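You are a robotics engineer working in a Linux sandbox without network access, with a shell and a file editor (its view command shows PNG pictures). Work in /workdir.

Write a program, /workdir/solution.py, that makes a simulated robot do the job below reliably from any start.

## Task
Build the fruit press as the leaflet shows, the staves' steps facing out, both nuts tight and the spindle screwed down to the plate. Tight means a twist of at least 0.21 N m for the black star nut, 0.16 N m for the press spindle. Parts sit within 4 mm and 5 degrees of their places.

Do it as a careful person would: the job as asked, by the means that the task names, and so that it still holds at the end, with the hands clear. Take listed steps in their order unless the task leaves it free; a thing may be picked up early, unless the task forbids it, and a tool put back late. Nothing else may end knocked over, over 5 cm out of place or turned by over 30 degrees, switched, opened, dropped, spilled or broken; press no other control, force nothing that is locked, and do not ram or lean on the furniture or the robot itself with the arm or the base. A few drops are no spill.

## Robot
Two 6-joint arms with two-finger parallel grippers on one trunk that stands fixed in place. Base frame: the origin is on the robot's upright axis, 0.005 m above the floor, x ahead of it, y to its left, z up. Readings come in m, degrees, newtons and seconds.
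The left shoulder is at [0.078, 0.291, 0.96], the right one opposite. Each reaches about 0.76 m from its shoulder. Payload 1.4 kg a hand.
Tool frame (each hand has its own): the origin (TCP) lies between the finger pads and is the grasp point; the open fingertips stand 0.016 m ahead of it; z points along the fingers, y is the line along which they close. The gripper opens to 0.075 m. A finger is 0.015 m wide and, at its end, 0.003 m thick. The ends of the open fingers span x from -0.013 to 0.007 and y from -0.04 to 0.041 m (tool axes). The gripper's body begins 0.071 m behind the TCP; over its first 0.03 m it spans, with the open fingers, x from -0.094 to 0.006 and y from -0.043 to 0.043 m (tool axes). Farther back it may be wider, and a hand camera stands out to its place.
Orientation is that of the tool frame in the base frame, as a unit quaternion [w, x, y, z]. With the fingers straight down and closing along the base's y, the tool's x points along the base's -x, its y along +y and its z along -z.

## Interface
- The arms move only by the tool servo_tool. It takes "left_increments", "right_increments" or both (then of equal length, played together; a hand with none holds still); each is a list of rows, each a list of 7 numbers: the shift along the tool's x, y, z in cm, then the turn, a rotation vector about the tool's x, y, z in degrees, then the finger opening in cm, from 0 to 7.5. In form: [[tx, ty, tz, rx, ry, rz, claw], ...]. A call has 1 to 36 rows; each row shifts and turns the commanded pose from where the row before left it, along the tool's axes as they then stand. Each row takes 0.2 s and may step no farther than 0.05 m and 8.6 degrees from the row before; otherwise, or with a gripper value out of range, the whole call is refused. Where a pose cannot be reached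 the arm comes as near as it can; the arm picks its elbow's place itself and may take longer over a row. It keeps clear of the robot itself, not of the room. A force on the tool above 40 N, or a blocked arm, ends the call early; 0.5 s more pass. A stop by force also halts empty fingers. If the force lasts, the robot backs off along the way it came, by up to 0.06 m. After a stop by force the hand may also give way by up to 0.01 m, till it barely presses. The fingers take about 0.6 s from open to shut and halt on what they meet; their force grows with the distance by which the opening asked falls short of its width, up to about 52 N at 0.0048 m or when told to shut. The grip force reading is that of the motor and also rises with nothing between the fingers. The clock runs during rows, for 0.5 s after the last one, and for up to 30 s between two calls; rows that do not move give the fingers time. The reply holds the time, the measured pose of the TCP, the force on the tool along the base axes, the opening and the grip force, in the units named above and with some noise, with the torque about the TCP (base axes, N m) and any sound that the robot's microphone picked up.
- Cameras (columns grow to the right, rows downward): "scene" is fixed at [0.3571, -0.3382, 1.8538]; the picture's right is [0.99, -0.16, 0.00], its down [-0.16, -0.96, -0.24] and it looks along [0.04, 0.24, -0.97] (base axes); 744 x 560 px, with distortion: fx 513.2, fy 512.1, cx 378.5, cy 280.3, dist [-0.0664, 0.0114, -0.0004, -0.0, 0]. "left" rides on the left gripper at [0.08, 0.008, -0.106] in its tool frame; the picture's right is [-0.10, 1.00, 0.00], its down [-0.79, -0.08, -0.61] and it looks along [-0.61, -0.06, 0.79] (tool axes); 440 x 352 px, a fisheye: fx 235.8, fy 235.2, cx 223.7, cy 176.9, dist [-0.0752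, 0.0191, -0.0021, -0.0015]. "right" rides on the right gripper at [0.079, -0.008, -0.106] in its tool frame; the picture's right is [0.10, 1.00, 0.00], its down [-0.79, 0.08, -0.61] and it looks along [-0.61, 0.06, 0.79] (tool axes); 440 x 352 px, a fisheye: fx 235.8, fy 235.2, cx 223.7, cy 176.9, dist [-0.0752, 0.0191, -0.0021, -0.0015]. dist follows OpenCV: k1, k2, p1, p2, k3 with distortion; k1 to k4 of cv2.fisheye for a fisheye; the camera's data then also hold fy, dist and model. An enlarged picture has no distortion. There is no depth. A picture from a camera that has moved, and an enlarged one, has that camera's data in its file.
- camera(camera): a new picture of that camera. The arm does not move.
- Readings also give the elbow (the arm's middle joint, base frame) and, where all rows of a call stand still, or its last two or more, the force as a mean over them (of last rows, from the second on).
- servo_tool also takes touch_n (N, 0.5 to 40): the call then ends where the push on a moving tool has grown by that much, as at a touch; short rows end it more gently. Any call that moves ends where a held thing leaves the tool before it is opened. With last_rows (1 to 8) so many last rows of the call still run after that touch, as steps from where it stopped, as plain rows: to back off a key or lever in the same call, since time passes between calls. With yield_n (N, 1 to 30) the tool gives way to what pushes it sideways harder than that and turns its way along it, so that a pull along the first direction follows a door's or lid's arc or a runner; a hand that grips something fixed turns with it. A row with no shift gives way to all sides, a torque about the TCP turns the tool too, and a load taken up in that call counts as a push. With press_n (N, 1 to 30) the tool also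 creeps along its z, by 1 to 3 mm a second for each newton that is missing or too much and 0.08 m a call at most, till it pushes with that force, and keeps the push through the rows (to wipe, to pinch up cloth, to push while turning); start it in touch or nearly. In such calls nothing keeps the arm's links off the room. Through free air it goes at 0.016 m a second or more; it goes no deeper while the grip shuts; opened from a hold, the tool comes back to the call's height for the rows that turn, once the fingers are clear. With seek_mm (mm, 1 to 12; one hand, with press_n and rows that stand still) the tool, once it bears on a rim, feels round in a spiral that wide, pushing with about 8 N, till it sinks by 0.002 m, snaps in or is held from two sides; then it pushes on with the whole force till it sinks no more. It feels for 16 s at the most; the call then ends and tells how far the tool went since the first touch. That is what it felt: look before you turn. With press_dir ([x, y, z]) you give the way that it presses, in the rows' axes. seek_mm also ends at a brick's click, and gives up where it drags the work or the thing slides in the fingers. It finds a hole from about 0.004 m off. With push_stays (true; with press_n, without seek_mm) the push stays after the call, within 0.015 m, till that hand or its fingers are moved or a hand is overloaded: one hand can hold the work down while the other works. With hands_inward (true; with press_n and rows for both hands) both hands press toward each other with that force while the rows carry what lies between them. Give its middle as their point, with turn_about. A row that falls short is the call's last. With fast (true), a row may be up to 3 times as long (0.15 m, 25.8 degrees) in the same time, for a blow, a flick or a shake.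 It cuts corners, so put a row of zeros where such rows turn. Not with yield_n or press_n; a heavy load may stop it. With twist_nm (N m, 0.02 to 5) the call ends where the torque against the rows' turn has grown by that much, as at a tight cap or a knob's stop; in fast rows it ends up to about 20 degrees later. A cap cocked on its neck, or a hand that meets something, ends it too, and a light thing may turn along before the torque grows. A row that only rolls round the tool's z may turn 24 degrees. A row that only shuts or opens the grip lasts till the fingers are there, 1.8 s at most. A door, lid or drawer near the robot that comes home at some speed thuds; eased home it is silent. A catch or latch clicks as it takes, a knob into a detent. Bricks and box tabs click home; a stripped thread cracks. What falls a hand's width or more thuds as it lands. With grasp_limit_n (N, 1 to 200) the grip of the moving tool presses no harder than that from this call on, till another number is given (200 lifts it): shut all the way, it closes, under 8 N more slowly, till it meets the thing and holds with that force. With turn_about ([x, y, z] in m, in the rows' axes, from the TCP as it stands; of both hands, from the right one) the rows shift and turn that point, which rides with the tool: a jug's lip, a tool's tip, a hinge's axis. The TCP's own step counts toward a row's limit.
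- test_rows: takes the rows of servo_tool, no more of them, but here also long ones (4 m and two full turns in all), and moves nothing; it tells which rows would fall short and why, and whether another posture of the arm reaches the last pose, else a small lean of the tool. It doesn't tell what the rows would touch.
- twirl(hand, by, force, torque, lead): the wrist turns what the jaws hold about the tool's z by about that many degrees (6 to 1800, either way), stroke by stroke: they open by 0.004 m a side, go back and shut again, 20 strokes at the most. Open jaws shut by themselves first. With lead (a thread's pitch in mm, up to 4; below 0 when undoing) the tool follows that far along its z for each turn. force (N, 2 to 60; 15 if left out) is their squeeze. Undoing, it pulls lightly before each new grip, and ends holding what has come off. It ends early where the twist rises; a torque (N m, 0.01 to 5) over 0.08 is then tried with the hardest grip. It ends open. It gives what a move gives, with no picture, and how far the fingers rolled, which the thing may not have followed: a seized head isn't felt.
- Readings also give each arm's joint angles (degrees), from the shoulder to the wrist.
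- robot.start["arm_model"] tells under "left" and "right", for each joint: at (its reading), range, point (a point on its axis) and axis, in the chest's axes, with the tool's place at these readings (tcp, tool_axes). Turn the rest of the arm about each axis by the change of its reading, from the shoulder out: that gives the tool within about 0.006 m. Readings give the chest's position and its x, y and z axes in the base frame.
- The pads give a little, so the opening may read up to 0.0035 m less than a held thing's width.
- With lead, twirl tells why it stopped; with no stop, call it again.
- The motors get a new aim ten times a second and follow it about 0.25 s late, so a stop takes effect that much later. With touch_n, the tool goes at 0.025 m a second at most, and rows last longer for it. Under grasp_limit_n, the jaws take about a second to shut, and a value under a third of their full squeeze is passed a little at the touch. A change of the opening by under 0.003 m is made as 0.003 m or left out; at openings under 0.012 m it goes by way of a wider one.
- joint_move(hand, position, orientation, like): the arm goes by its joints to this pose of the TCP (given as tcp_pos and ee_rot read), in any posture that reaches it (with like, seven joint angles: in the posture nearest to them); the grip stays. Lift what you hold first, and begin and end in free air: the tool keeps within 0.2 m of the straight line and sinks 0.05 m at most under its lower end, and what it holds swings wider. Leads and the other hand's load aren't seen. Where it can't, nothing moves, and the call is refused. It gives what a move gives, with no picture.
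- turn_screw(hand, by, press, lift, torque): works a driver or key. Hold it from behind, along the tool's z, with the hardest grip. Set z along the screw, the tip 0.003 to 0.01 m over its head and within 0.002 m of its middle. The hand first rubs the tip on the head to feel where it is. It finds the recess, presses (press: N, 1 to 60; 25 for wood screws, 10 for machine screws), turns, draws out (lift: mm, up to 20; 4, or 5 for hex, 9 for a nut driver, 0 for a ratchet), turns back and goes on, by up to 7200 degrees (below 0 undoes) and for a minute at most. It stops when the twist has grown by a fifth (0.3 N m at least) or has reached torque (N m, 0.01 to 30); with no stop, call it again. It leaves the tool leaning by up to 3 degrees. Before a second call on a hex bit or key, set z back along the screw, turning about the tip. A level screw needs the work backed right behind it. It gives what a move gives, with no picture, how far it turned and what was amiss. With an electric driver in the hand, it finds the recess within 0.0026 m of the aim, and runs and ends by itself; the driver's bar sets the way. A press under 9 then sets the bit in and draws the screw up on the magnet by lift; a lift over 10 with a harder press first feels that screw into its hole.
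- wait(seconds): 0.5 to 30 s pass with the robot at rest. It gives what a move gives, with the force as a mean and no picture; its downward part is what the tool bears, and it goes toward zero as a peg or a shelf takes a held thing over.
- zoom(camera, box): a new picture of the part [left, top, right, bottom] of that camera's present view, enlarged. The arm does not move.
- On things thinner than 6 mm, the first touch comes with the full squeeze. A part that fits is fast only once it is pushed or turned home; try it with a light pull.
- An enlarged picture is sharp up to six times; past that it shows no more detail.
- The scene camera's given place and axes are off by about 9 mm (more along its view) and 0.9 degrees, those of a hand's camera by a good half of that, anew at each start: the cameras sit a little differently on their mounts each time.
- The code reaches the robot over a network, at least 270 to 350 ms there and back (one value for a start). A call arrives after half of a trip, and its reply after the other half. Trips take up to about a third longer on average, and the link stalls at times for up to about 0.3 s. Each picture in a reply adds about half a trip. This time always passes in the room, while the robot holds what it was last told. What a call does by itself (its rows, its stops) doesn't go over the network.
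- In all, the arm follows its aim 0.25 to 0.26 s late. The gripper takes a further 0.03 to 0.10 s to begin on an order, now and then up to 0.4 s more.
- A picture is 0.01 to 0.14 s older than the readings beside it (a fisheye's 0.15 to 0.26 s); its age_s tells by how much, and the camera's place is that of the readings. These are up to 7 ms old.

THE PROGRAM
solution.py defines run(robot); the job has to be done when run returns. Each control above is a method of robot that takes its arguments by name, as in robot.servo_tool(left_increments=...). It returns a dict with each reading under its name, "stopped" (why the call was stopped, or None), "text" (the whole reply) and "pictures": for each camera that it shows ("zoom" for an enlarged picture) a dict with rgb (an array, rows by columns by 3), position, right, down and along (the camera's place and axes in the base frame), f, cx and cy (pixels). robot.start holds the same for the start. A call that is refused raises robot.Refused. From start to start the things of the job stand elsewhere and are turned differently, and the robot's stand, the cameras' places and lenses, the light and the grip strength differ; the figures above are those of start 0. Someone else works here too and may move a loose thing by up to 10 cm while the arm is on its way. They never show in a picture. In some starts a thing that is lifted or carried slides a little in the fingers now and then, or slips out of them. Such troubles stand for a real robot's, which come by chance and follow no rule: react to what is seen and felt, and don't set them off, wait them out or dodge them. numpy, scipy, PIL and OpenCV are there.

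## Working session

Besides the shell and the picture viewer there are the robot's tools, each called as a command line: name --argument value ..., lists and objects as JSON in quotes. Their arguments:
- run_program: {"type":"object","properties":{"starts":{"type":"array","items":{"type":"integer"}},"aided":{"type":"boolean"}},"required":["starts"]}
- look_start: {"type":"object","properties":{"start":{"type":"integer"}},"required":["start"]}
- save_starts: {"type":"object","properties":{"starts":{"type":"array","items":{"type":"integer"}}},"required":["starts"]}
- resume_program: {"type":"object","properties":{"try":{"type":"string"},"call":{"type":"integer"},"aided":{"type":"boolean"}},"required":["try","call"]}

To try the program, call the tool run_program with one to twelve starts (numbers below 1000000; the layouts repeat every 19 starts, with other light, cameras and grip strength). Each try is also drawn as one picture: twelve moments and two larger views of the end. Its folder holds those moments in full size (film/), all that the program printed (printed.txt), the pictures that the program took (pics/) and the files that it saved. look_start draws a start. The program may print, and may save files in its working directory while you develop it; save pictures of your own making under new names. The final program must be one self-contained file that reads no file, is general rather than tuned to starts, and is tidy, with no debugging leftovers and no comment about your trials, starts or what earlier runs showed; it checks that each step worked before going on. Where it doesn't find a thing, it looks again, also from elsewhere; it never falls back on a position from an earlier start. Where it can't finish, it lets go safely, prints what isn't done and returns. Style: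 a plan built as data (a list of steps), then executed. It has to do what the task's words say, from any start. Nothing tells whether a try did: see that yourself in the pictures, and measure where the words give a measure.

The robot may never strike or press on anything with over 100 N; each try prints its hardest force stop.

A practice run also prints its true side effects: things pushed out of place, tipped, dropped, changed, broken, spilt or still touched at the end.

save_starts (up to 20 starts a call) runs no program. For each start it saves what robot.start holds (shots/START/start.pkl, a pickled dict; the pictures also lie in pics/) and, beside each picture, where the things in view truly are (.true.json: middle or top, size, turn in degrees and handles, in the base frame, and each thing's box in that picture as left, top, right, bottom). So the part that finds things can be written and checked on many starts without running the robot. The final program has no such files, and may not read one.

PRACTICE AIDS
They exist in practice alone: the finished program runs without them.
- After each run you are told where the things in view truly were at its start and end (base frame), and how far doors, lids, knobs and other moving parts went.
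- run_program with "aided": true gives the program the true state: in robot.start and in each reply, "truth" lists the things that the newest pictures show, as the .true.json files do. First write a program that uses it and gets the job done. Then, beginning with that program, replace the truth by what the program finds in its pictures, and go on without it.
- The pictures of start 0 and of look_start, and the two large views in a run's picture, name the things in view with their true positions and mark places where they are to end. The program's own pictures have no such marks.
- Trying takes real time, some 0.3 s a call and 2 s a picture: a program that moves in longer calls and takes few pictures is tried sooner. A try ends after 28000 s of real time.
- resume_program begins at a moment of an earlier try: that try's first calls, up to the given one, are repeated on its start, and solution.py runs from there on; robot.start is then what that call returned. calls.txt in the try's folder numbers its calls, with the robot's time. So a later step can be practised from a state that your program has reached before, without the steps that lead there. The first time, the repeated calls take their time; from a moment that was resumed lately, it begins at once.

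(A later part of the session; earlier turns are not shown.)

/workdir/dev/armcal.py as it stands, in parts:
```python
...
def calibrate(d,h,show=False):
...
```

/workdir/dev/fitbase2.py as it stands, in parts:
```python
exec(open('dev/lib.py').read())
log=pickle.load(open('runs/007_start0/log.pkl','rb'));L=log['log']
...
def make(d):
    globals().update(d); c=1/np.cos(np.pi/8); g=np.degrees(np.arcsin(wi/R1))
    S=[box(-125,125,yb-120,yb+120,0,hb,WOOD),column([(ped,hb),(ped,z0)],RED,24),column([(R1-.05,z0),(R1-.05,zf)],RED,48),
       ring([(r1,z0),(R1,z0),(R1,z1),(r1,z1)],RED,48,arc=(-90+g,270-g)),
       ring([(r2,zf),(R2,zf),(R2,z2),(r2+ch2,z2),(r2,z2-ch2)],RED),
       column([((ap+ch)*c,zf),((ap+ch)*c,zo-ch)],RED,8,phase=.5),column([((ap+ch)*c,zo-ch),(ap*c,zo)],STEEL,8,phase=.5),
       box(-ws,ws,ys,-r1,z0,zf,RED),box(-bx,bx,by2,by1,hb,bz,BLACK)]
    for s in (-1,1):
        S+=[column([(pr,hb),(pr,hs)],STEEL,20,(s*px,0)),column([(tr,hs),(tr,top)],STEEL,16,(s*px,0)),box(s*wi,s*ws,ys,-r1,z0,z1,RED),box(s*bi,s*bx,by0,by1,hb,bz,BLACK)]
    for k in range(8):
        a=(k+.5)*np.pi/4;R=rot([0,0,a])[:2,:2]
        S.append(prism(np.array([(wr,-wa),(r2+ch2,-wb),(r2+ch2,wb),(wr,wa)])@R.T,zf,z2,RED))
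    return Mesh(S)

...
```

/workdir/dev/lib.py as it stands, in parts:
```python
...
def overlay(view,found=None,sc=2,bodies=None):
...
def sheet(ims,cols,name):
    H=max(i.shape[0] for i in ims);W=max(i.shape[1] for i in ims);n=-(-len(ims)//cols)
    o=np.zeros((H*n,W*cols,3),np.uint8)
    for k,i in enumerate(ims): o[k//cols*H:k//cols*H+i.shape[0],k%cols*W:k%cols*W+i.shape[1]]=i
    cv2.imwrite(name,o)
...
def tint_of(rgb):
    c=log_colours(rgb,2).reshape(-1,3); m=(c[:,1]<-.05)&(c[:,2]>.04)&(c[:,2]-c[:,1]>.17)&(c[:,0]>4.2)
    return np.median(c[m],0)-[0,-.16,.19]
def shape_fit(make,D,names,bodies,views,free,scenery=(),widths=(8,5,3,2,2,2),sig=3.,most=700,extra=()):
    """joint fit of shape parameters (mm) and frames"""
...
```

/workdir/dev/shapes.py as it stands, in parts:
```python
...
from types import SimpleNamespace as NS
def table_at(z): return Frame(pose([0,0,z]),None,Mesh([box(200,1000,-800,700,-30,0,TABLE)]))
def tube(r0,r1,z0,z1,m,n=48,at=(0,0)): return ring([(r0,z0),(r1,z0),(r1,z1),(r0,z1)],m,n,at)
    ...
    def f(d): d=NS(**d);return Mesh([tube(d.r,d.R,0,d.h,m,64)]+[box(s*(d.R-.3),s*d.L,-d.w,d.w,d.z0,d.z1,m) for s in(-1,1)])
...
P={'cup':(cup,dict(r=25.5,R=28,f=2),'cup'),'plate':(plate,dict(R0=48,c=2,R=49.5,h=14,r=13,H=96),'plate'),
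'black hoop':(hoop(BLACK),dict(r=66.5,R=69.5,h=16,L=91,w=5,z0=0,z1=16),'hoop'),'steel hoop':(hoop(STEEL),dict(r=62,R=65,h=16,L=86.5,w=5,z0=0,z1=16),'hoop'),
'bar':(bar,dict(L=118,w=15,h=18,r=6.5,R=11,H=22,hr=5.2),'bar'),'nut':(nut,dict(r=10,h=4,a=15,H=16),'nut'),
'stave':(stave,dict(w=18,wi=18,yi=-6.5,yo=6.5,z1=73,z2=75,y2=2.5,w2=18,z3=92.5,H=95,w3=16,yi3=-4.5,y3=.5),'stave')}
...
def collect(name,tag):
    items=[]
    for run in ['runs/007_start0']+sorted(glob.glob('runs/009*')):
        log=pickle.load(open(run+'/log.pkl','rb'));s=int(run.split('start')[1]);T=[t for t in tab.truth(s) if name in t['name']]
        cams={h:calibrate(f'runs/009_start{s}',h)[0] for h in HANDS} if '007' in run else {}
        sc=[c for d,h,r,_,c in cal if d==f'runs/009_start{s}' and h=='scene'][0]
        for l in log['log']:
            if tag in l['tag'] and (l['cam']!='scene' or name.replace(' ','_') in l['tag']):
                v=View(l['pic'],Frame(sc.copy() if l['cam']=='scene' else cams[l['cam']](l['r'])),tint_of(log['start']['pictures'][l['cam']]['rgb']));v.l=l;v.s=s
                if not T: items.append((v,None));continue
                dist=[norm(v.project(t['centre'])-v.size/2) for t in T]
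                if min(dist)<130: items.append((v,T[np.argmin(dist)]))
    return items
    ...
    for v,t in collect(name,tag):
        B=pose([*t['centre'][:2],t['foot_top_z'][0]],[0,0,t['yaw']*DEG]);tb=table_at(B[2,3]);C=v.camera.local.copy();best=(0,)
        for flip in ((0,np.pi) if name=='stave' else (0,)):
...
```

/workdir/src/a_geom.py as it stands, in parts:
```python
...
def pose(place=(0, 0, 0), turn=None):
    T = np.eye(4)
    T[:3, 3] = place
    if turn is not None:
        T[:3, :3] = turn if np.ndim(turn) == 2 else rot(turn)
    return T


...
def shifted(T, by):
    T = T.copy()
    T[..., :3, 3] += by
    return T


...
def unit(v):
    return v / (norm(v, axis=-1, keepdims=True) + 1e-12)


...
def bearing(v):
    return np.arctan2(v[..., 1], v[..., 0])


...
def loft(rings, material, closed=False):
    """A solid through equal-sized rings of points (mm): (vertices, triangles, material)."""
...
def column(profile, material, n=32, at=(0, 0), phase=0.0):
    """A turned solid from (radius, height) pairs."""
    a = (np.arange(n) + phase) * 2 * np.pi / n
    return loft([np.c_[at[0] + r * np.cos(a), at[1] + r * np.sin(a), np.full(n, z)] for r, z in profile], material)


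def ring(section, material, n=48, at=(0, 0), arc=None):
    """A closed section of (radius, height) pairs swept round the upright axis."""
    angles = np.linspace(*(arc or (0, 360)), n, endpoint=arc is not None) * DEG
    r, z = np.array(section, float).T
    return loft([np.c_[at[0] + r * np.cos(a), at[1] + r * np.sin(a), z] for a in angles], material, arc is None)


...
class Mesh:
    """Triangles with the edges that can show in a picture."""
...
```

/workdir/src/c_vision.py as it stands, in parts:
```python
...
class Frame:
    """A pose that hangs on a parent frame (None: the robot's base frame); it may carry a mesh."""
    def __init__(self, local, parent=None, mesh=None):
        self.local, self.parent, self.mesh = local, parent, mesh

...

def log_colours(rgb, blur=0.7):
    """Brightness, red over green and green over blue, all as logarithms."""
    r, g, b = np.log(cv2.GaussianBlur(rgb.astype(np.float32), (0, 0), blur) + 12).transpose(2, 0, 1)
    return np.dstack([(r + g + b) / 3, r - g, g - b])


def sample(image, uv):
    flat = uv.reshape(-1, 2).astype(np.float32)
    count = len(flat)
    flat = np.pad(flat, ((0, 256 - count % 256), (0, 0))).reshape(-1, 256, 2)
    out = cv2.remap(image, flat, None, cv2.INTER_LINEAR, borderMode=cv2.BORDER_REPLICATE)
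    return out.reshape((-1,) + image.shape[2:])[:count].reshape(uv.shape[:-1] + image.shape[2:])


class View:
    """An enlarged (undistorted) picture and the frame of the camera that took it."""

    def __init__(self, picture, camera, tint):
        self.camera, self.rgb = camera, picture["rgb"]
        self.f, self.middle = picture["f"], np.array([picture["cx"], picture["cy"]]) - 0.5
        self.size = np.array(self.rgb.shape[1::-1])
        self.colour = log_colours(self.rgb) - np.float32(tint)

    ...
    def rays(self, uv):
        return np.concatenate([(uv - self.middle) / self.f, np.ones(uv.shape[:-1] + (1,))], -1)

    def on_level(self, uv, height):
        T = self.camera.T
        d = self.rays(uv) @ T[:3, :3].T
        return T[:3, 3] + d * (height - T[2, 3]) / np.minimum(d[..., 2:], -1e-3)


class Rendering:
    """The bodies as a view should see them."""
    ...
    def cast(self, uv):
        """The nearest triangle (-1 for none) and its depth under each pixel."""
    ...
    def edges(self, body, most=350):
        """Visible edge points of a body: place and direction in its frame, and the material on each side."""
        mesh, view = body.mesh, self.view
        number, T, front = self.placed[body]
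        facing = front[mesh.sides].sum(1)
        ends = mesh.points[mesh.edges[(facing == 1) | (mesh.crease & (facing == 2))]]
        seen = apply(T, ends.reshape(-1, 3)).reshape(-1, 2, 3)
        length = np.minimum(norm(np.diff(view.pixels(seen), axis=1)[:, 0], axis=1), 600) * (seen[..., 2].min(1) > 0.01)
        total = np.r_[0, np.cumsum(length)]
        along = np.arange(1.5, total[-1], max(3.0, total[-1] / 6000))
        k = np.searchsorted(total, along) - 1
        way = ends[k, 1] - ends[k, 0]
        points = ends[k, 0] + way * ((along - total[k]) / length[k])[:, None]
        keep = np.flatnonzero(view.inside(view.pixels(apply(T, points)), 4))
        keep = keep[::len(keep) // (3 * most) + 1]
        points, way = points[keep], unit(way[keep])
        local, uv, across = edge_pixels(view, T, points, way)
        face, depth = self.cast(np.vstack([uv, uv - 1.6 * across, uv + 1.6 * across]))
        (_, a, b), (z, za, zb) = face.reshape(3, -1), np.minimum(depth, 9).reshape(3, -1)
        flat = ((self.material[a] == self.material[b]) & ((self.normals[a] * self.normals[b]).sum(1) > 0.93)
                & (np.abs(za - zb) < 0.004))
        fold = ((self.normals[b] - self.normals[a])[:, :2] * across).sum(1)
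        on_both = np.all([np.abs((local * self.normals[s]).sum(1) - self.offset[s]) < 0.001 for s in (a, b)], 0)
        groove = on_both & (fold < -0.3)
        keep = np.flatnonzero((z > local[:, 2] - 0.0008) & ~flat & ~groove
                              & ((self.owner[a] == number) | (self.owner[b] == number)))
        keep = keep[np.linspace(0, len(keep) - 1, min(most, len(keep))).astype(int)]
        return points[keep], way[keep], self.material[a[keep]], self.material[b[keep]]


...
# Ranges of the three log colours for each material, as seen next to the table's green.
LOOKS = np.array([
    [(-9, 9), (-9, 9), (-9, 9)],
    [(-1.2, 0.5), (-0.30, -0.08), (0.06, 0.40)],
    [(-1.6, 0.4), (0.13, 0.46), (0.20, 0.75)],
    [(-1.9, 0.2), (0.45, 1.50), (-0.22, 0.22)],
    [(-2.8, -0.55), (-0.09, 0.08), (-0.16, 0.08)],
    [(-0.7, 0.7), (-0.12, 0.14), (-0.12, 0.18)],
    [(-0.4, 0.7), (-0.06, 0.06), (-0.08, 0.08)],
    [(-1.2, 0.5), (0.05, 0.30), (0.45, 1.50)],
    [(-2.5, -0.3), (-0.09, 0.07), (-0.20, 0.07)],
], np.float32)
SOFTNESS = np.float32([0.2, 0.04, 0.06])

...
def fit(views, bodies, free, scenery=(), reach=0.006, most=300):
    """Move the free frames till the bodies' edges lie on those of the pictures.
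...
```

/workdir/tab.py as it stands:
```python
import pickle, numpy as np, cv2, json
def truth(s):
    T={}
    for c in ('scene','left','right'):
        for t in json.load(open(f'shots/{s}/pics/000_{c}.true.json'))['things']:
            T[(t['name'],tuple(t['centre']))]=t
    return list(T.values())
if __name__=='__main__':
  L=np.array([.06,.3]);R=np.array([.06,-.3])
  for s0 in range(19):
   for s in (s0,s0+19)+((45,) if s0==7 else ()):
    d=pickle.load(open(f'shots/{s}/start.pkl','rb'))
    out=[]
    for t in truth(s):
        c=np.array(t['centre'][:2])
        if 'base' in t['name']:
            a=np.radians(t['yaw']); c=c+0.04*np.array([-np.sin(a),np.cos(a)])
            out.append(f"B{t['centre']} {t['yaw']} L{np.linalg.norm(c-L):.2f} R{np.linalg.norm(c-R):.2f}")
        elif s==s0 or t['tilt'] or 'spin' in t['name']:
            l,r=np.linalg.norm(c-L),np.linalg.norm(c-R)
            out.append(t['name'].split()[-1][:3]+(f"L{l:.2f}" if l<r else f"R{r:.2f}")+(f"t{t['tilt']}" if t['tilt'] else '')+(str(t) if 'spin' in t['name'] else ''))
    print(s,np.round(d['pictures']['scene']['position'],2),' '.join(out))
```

View /workdir/v/a.png

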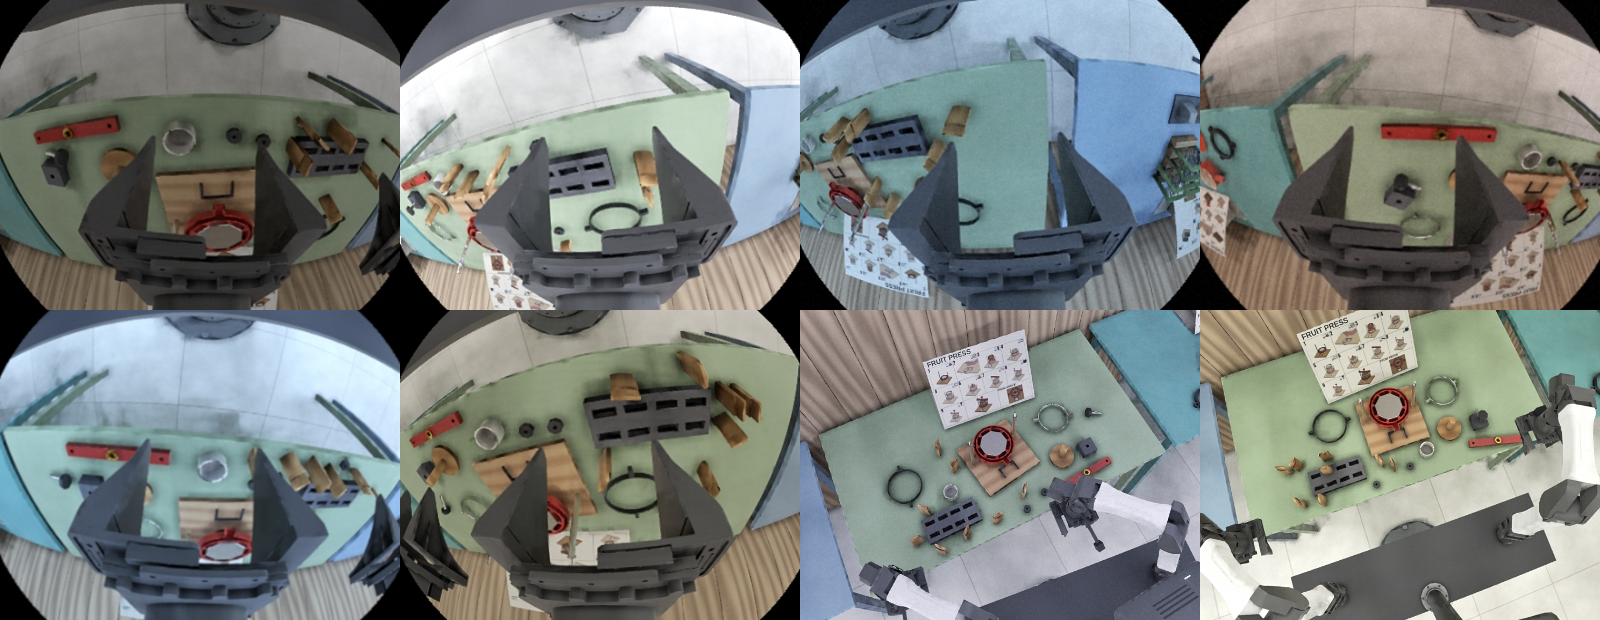

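```bash
cd /workdir && cp src/c_vision.py dev/c_vision_old.py && python - <<'E'
import re
s=open('src/c_vision.py').read()
s=s.replace('''def log_colours(rgb, blur=0.7):
    """Brightness, red over green and green over blue, all as logarithms."""
    r, g, b = np.log(cv2.GaussianBlur(rgb.astype(np.float32), (0, 0), blur) + 12).transpose(2, 0, 1)
    return np.dstack([(r + g + b) / 3, r - g, g - b])
''','''def log_colours(rgb, gain=1, blur=0.7):
    """Brightness, red over green and green over blue, all as logarithms."""
    r, g, b = np.log(cv2.GaussianBlur(rgb * np.float32(gain), (0, 0), blur) / 150 + 0.08).transpose(2, 0, 1)
    return np.dstack([(r + g + b) / 3, r - g, g - b])


def white_balance(pixels):
    """The channel gains that bring the commonest green among the pixels, the table's, to its usual value."""
    pixels = pixels[::len(pixels) // 1500 + 1].astype(np.float32)
    r, g, b = np.log(pixels + 12).T
    green = (2 * g - r - b > 0.14) & (r < g + 0.02) & (r > g - 0.3) & (b < g + 0.02) & (g > 4.2)
    if green.sum() < 20:
        return None
    tone = np.c_[g / 0.3, (r - g) / 0.03, (g - b) / 0.04][green]
    alike = np.abs(tone[:, None] - tone[::5]).max(2) < 1
    return np.float32([133, 152, 130]) / np.median(pixels[green][alike[:, alike.sum(0).argmax()]], 0)
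''')
s=s.replace('def __init__(self, picture, camera, tint):','def __init__(self, picture, camera, gain):').replace('log_colours(self.rgb) - np.float32(tint)','log_colours(self.rgb, gain)')
s=s.replace("groove = on_both & (fold < -0.3)","hued = np.isin(self.material[[a, b]], (TABLE, WOOD, RED)).all(0) & (self.material[a] != self.material[b])\n        groove = on_both & (fold < -0.3) & ~hued")
open('src/c_vision.py','w').write(s)
s=open('dev/lib.py').read()
s=re.sub(r"def tint_of\(rgb\):\n.*\n.*\n","def tint_of(rgb): H,W=rgb.shape[:2];return white_balance(cv2.GaussianBlur(rgb,(0,0),1.5)[H//6:-H//6,W//6:-W//6].reshape(-1,3))\n",s)
open('dev/lib.py','w').write(s)
E
cat > dev/t6.py <<'E'
__name__='x';exec(open('dev/shapes.py').read())
src=open('dev/fitbase2.py').read();exec(src[src.index('D=dict'):src.index('def table_at')].replace('globals().update(d);','globals().update({k:v for k,v in d.items()});'))
BM=make(D);S={}
def take(v,bodies,name):
    R=Rendering(v,bodies);uv=np.random.rand(6000,2)*(v.size-1);f=[R.cast(uv+o)[0] for o in ((0,0),(2,0),(-2,0),(0,2),(0,-2))];m=R.material[f];ok=(m==m[0]).all(0)&(R.owner[f[0]]>=0)
    c=sample(v.colour,uv)
    for k in set(m[0][ok]):
        x=c[ok&(m[0]==k)]
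        if k==TABLE: x=x[x[:,2]-x[:,1]>.12]
        if k in(WOOD,RED): x=x[x[:,1]>.08]
        S.setdefault((k,name if k!=TABLE else '',v.size[0]>500),[]).append(x[:150])
for name in P:
    mk,d,tag=P[name]
    for v,t in collect(name,tag):
        B=pose([*t['centre'][:2],t['foot_top_z'][0]],[0,0,t['yaw']*DEG]);tb=table_at(B[2,3]);b=Frame(B,None,mk(d))
        if fit([v],[b],{v.camera:[.003]*3+[.004]*3},[tb],reach=.008).quality[b]>(.3 if name=='nut' else .62): take(v,[b,tb],name)
logs={}
for d,h,r,C0,C in cal[::2]+[c for c in cal if c[1]=='scene']:
    log=logs.setdefault(d,None) or pickle.load(open(d+'/log.pkl','rb'));logs[d]=log
    l=[l for l in log['log'] if l['cam']==h and l['r']['time_s']==r['time_s'] and l['tag'] in('cal','base')][0]
    t=[t for t in tab.truth(int(d.split('start')[1])) if 'base' in t['name']][0];B=pose([*t['centre'][:2],t['foot_top_z'][0]],[0,0,t['yaw']*DEG])@pose([0,.03,0])
    take(View(l['pic'],Frame(C),tint_of(log['start']['pictures'][h]['rgb'])),[Frame(B,None,BM),table_at(B[2,3])],'base')
for k in sorted(S):
    x=np.vstack(S[k]);print('UNK TABLE WOOD RED BLACK STEEL WHITE BRASS'.split()[k[0]],k[1],'scene' if k[2] else 'hand',len(x),*np.percentile(x,[3,15,50,85,97],axis=0).T)
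E
python dev/t6.py
```

```text
UNK bar scene 4 [-1.45 -1.44 -1.32 -1.09 -1.01] [0.06 0.08 0.2  0.4  0.47] [0.16 0.17 0.18 0.18 0.19]
TABLE  hand 13950 [-0.65 -0.17  0.02  0.12  0.19] [-0.14 -0.13 -0.12 -0.11  0.07] [0.1  0.13 0.14 0.16 0.25]
TABLE  scene 6900 [-0.45 -0.13  0.04  0.16  0.22] [-0.14 -0.13 -0.12 -0.1  -0.08] [0.11 0.12 0.13 0.15 0.17]
WOOD base hand 11400 [-0.8  -0.38 -0.05  0.08  0.17] [0.1  0.12 0.16 0.2  0.24] [0.19 0.2  0.21 0.23 0.26]
WOOD base scene 900 [-0.66 -0.3  -0.08  0.06  0.14] [0.09 0.12 0.16 0.2  0.24] [0.18 0.19 0.21 0.23 0.25]
WOOD plate hand 300 [-0.88 -0.54 -0.25 -0.08 -0.01] [0.16 0.18 0.21 0.23 0.24] [0.27 0.29 0.31 0.36 0.38]
WOOD plate scene 450 [-0.51 -0.3  -0.14  0.    0.07] [0.14 0.16 0.19 0.22 0.23] [0.26 0.27 0.29 0.31 0.33]
WOOD stave hand 1080 [-1.08 -0.66 -0.41 -0.19  0.11] [0.12 0.16 0.2  0.23 0.26] [0.25 0.29 0.34 0.37 0.39]
WOOD stave scene 3289 [-0.68 -0.47 -0.27 -0.01  0.14] [0.11 0.14 0.18 0.22 0.25] [0.18 0.24 0.29 0.33 0.35]
RED bar scene 150 [-1.03 -0.15 -0.11 -0.08 -0.05] [0.43 0.47 0.5  0.53 0.54] [-0.03 -0.03 -0.02 -0.01  0.08]
RED base hand 11391 [-1.68 -1.34 -0.73 -0.44 -0.29] [0.47 0.68 0.85 1.07 1.2 ] [-0.02  0.02  0.07  0.13  0.18]
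RED base scene 900 [-1.93 -1.56 -0.82 -0.4  -0.25] [0.48 0.63 0.81 1.04 1.17] [-0.03 -0.01  0.04  0.08  0.18]
BLACK base hand 3796 [-1.42 -1.21 -0.92 -0.77 -0.64] [-0.    0.02  0.05  0.14  0.19] [-0.06 -0.05 -0.02  0.12  0.2 ]
BLACK base scene 161 [-1.28 -1.   -0.84 -0.65 -0.51] [-0.01 -0.    0.02  0.06  0.11] [-0.07 -0.06 -0.05  0.    0.07]
BLACK black hoop scene 597 [-1.23 -1.07 -0.84 -0.63 -0.48] [-0.12 -0.11 -0.06 -0.01  0.01] [-0.06 -0.05  0.02  0.09  0.13]
BLACK nut hand 150 [-1.48 -1.33 -1.11 -0.41 -0.39] [-0.14 -0.11 -0.08  0.02  0.02] [-0.04 -0.04  0.05  0.11  0.16]
BLACK nut scene 150 [-1.08 -0.94 -0.87 -0.63  0.04] [-0.12 -0.08 -0.    0.02  0.03] [-0.08 -0.07 -0.04  0.04  0.1 ]
STEEL base hand 11400 [-0.42 -0.24 -0.11  0.02  0.22] [-0.09 -0.03  0.04  0.09  0.23] [-0.02  0.03  0.07  0.13  0.2 ]
STEEL base scene 900 [-0.4  -0.16 -0.04  0.27  0.38] [-0.06 -0.02 -0.    0.06  0.29] [-0.04 -0.03  0.02  0.09  0.25]
STEEL steel hoop hand 450 [-0.45 -0.21 -0.04  0.07  0.23] [-0.15 -0.14 -0.13 -0.04  0.21] [0.03 0.09 0.13 0.16 0.35]
STEEL steel hoop scene 596 [-0.57 -0.28 -0.09  0.27  0.38] [-0.16 -0.15 -0.11 -0.    0.06] [-0.03 -0.02  0.11  0.16  0.18]
WHITE cup hand 450 [-0.54 -0.18  0.07  0.23  0.44] [-0.09 -0.04 -0.02 -0.01  0.01] [0.   0.01 0.03 0.07 0.12]
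WHITE cup scene 450 [-0.26 -0.14  0.3   0.36  0.48] [-0.08 -0.04 -0.02 -0.01  0.  ] [-0.03 -0.03 -0.01  0.04  0.1 ]
BRASS bar scene 7 [0.07 0.11 0.28 0.29 0.3 ] [-0.    0.01  0.05  0.1   0.11] [0.39 0.41 0.48 0.52 0.54]
```

```bash
cd /workdir && python - <<'E'
import cv2,numpy as np
o='runs/007_start0/o/'
a=[cv2.resize(cv2.imread(o+f)[y:y+170,x:x+220],None,fx=3.6,fy=3.6,interpolation=cv2.INTER_CUBIC) for f,x,y in (('002_right_tray.png',30,60),('006_right_tray.png',170,70),('002_right_tray.png',50,180),('022_right_tray.png',60,60))]
cv2.imwrite('v/a.png',np.vstack([np.hstack(a[:2]),np.hstack(a[2:])]))
E
```

```text
(no output)
```

View /workdir/v/a.png

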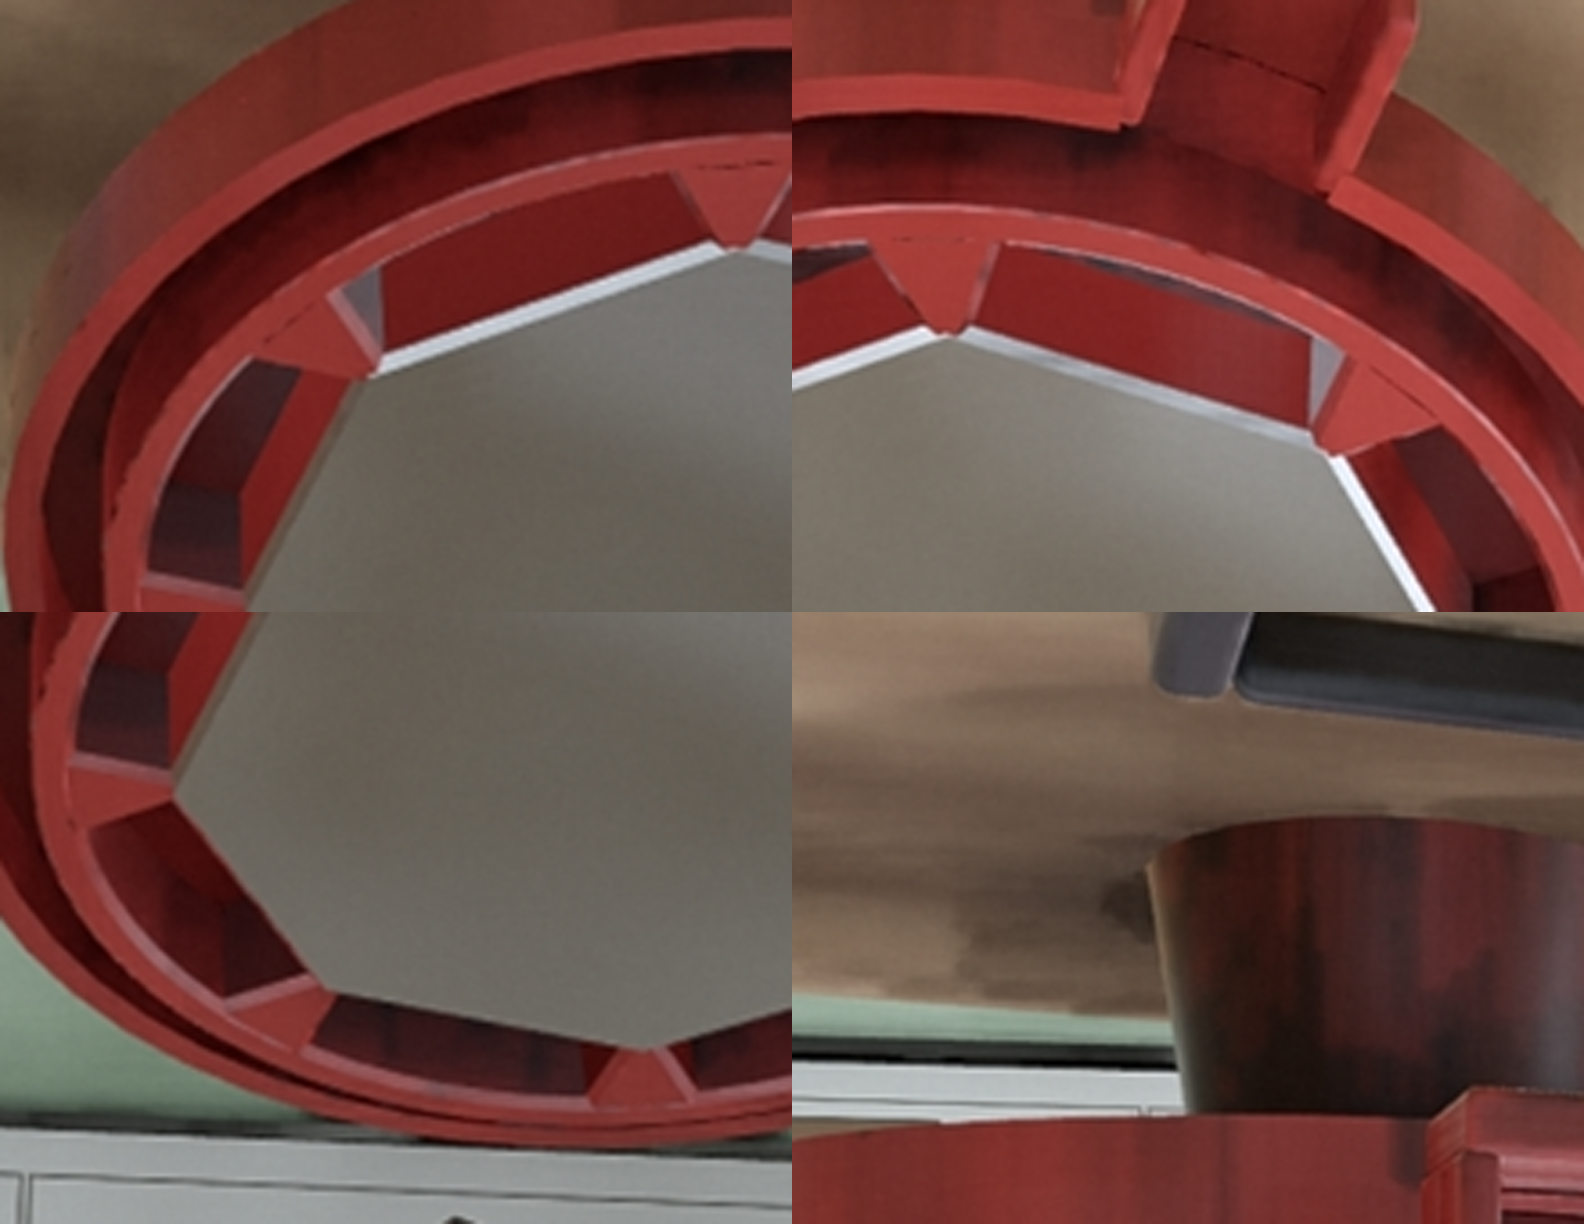

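```bash
cd /workdir && python - <<'E'
s=open('src/c_vision.py').read()
a=s.index('LOOKS = np.array([');b=s.index('SOFTNESS')
s=s[:a]+'''LOOKS = np.array([
    [(-9, 9), (-9, 9), (-9, 9)],
    [(-1.0, 0.4), (-0.16, -0.085), (0.10, 0.20)],
    [(-1.5, 0.4), (0.10, 0.28), (0.17, 0.44)],
    [(-2.1, 0.1), (0.40, 1.50), (-0.07, 0.20)],
    [(-2.8, -0.42), (-0.11, 0.06), (-0.09, 0.09)],
    [(-0.7, 0.7), (-0.16, 0.16), (-0.06, 0.19)],
    [(-0.5, 0.7), (-0.05, 0.02), (-0.04, 0.06)],
    [(-1.2, 0.5), (0.00, 0.25), (0.38, 1.50)],
    [(-2.2, -0.15), (-0.05, 0.04), (-0.18, 0.01)],
], np.float32)
'''+s[b:].replace('[0.2, 0.04, 0.06]','[0.2, 0.035, 0.05]')
open('src/c_vision.py','w').write(s)
E
cat > dev/fitbase3.py <<'E'
__name__='x';exec(open('dev/shapes.py').read())
D=dict(yb=-30,hb=12,px=102,hs=178,pr=7,tr=3.9,ap=50.5,zo=74,R1=82,r1=78,z0=53,z1=70,R2=70.7,r2=65.7,z2=74,ys=-98.5,ws=12,wi=9,bx=35.5,bi=29.6,by0=-126.3,by1=-80.3,by2=-86.3,bz=19.5,ped=30,ped2=27,pw=18.7,top=204,zf=59,wr=50.5)
def make(d):
    d=NS(**d); g=np.degrees(np.arcsin(d.wi/d.R1))
    S=[box(-125,125,d.yb-120,d.yb+120,0,d.hb,WOOD),column([(d.ped,d.hb),(d.ped2,d.z0)],RED,24),column([(d.R1-.05,d.z0),(d.R1-.05,d.zf)],RED,48),
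       ring([(d.r1,d.z0),(d.R1,d.z0),(d.R1,d.z1),(d.r1,d.z1)],RED,48,arc=(-90+g,270-g)),
       ring([(d.r2,d.zf),(d.R2,d.zf),(d.R2,d.z2),(d.r2+1,d.z2),(d.r2,d.z2-1.5)],RED),
       column([((d.ap+1)*c8,d.zf),((d.ap+1)*c8,d.zo-2)],RED,8,phase=.5),column([((d.ap+1)*c8,d.zo-2),((d.ap+1)*c8,d.zo-1),(d.ap*c8,d.zo)],STEEL,8,phase=.5),
       box(-d.ws,d.ws,d.ys,-d.r1,d.z0,d.zf,RED),box(-d.bi,d.bi,d.by2,d.by1,d.hb,d.bz,BLACK)]
    for s in (-1,1):
        S+=[column([(d.pr,d.hb),(d.pr,d.hs)],STEEL,20,(s*d.px,0)),column([(d.tr,d.hs),(d.tr,d.top-1.5),(d.tr-1.2,d.top)],STEEL,16,(s*d.px,0)),box(s*d.wi,s*d.ws,d.ys,-d.r1,d.z0,d.z1,RED),box(s*d.bi,s*d.bx,d.by0,d.by1,d.hb,d.bz,BLACK)]
    for k in range(8):
        A,B=(rot([0,0,(k+i)*np.pi/4])[:2,:2] for i in(0,1))
        S.append(loft([np.c_[np.array([A@(d.wr,w),A@(64,w),B@(64,-w),B@(d.wr,-w)]),np.full(4,z)] for w,z in((d.pw,d.zf),(d.pw,d.z2-1.5),(d.pw+1,d.z2))],RED))
    return Mesh(S)
logs={};views=[];free={};bases={};out=[]
for d,h,r,C0,C in cal:
    if d not in logs: logs[d]=pickle.load(open(d+'/log.pkl','rb'))
    log=logs[d];t=[t for t in tab.truth(int(d.split('start')[1])) if 'base' in t['name']][0];B=pose([*t['centre'][:2],t['foot_top_z'][0]],[0,0,t['yaw']*DEG])@pose([0,.03,0])
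    if d not in bases: bases[d]=Frame(B,None,make(D))
    cam=Frame(shifted(C,[0,0,-.0012]));free[cam]=[.02]*3+[.05]*3;out.append((d,h,r,C0,cam));g=tint_of(log['start']['pictures'][h]['rgb'])
    for l in log['log']:
        if l['cam']==h and l['r']['time_s']==r['time_s'] and l['tag'] in('cal','base','tip','tray','bracket'):
            v=View(l['pic'],cam,g);v.only=[bases[d],table_at(B[2,3])];v.tag=l['tag'];views.append(v)
F=shape_fit(make,D,list(D),list(bases.values()),views,free,widths=(5,3,2,2),most=400)
pickle.dump([(d,h,r,C0,c.local) for d,h,r,C0,c in out],open('dev/cal2.pkl','wb'))
sheet([overlay(v,F,1.3) for v in [v for v in views if v.tag=='tip'][-2:]+[v for v in views if v.tag=='cal'][::50]+[v for v in views if v.tag=='tray'][:1]],3,'v/a.png')
E
time python dev/fitbase3.py | head -3 && cp dev/cal.pkl dev/cal1.pkl && cp dev/cal2.pkl dev/cal.pkl && python dev/t4.py >/tmp/o.txt; cat /tmp/o.txt
```

```text
yb=-29.65(0.04) hb=12.40(0.06) px=101.96(0.03) hs=177.99(0.08) pr=6.98(0.01) tr=3.88(0.01) ap=50.55(0.02) zo=76.27(0.06) R1=81.84(0.03) r1=77.65(0.04) z0=53.99(0.06) z1=70.81(0.06) R2=70.77(0.04) r2=65.30(0.04) z2=75.83(0.06) ys=-98.29(0.05) ws=11.77(0.04) wi=9.10(0.06) bx=35.61(0.04) bi=29.52(0.05) by0=-126.25(0.11) by1=-80.28(0.06) by2=-86.33(0.09) bz=19.91(0.07) ped=27.58(0.16) ped2=26.42(1.19) pw=18.36(0.04) top=205.04(0.09) zf=59.67(0.12) wr=51.10(0.11)
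q [0.63 0.67 0.82 0.76 0.79 0.82 0.78 0.83 0.8  0.8  0.82 0.8  0.64 0.7  0.8  0.66 0.62 0.63 0.75 0.75 0.81 0.79 0.8  0.75 0.79 0.78 0.77 0.76 0.75 0.22 0.72 0.78 0.76 0.79 0.8  0.77 0.8  0.77 0.72
 0.76 0.8  0.77 0.8  0.82 0.77 0.41 0.64 0.78 0.73 0.71 0.8  0.77 0.79 0.45 0.5  0.78 0.8  0.77 0.77 0.75 0.77 0.7  0.47 0.77 0.78 0.75 0.78 0.77 0.77 0.35 0.52 0.8  0.82 0.72 0.76 0.74 0.77 0.74
[0.5  0.47 0.64 0.35 0.37 0.32 0.08 0.09 0.06] 
backlash [0.2  0.08 0.03 0.04 0.07 0.04] compl [-0.01  0.04  0.03  0.24  0.44  0.22] common [ 0.12 -0.84  0.11] [2.12 1.52 2.95]
[[-0.25  0.05  0.19 -3.03  0.22 -2.77 -9.49  3.47  2.8   0.14 -0.15 -0.07]
 [-0.44 -0.13  0.17 -1.15 -0.83  2.28 -5.31 -2.06  1.14 -0.09  0.05 -0.13]
 [ 0.37 -0.    0.16  0.2   1.51  0.56  1.94  0.8   2.55  0.09 -0.05  0.1 ]
 [ 0.05  0.05 -0.    0.94  0.06 -1.25  3.89 -0.56  1.01 -0.11  0.06  0.03]
 [-0.54  0.33  0.09 -2.43 -0.55  2.12 -7.14  0.14  5.32  0.08 -0.48 -0.13]
 [-0.17 -0.19 -0.46  1.05  1.13 -0.91 -0.57  4.54 -3.08 -0.    0.17 -0.08]
 [ 1.   -0.   -0.05  1.35  2.67 -1.21  3.3   0.08 -2.77  0.17  0.2   0.21]
 [ 0.15  0.08 -0.09  4.79 -0.34  1.44 19.89 -4.87 -3.96 -0.42  0.02  0.08]]
real	1m26.285s
user	2m42.098s
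sys	0m5.691s
```

```bash
cd /workdir && cat > dev/t7.py <<'E'
__name__='x';exec(open('dev/shapes.py').read())
log=pickle.load(open('runs/007_start0/log.pkl','rb'));cams={h:calibrate('runs/009_start0',h)[0] for h in HANDS}
def V(i): l=log['log'][i];return View(l['pic'],Frame(cams[l['cam']](l['r'])),tint_of(log['start']['pictures'][l['cam']]['rgb']))
def SV(s,i=0):
    l9=pickle.load(open(f'runs/009_start{s}/log.pkl','rb'));return View(l9['log'][i]['pic'],Frame([c for d,h,r,_,c in cal if d==f'runs/009_start{s}' and h=='scene'][0].copy()),tint_of(l9['start']['pictures']['scene']['rgb']))
def tri(*obs):
    A=0;b=0
    for v,uv in obs:
        T=v.camera.T;d=unit(T[:3,:3]@v.rays(np.array(uv,float)));N=np.eye(3)-np.outer(d,d);A=A+N;b=b+N@T[:3,3]
    return np.linalg.solve(A,b)
if len(sys.argv)>1:
  vs=[V(i) for i in (34,49,42,35,47,32,40,43,50)]
  tip=tri((vs[0],(222,208)),(vs[1],(153,31)),(vs[2],(211,334)));neck=tri((vs[0],(293,355)),(vs[1],(222,262)));print(tip,neck,norm(tip-neck))
  z=unit(neck-tip);y=unit(np.cross(z,Z));tb=table_at(.735)
  def spindle(d): d=NS(**d);return Mesh([column([(d.r0,0),(d.r,d.c),(d.r,d.L)],STEEL,20),column([(d.a*c8,d.L),(d.a*c8,d.H)],BLACK,8,phase=.5)])
  def block(d): d=NS(**d);return Mesh([box(-d.a,d.a,-d.b,d.b,0,d.h,GREY),column([(d.r,d.h-1),(d.r,d.h+.1)],UNKNOWN,20)])
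  D=dict(r0=3.5,r=5.5,c=5,L=norm(tip-neck)*1e3,a=19,H=norm(tip-neck)*1e3+16);sp=Frame(pose(tip,np.c_[np.cross(y,z),y,z]),None,spindle(D))
  hole=tri((vs[3],(260,309)),(vs[1],(316,395)));c=[vs[3].on_level(np.array(p,float),hole[2]) for p in((126,252),(318,248),(208,364))];print(hole,norm(c[0]-c[1]),norm(c[0]-c[2]))
  E=dict(a=norm(c[0]-c[1])*500,b=norm(c[0]-c[2])*500,h=(hole[2]-.735)*1e3,r=7);bl=Frame(pose([*hole[:2],.735],[0,0,bearing(c[0]-c[1])]),None,block(E))
  free={v.camera:[.002]*3+[.003]*3 for v in vs}|{sp:[.003]*3+[.1]*3,bl:[.003,.003,1e-5,1e-5,1e-5,.05]}
  F=shape_fit(spindle,D,list(D),[sp],vs,free,[tb],widths=(12,8,5,3,2,2),extra=[bl]);F=shape_fit(block,E,list(E),[bl],vs,free,[tb],widths=(5,3,2,2),extra=[sp]);print(sp.T*1000)
  sheet([overlay(v,F,1) for v in vs[:2]+vs[3:4]+vs[6:7]],4,'v/a.png')
  sheet([cv2.resize(v.rgb[:,:,::-1],None,fx=1.2,fy=1.2) for v in(SV(0),SV(3),SV(14),SV(20))],2,'v/b.png')
E
python dev/t7.py 1
```

```text
[ 0.38 -0.43  0.74] [ 0.44 -0.43  0.75] 0.057877247960195236
[ 0.51 -0.39  0.77] 0.0582510171315721 0.05996474140265218
r0=3.87(0.13) r=5.59(0.03) c=4.81(0.49) L=59.92(0.20) a=18.66(0.05) H=72.45(0.21)
q [0.66 0.75 0.7  0.57 0.64 0.65 0.63 0.59 0.68]
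a=29.31(0.06) b=29.51(0.11) h=34.76(0.63) r=6.60(0.11)
q [0.63 0.76 0.7  0.58 0.67 0.65 0.64 0.6  0.7 ]
[[-237.25  131.15  962.56  378.08]
 [-117.38 -987.46  105.61 -431.28]
 [ 964.33  -87.93  249.66  739.03]
 [   0.      0.      0.   1000.  ]]
```

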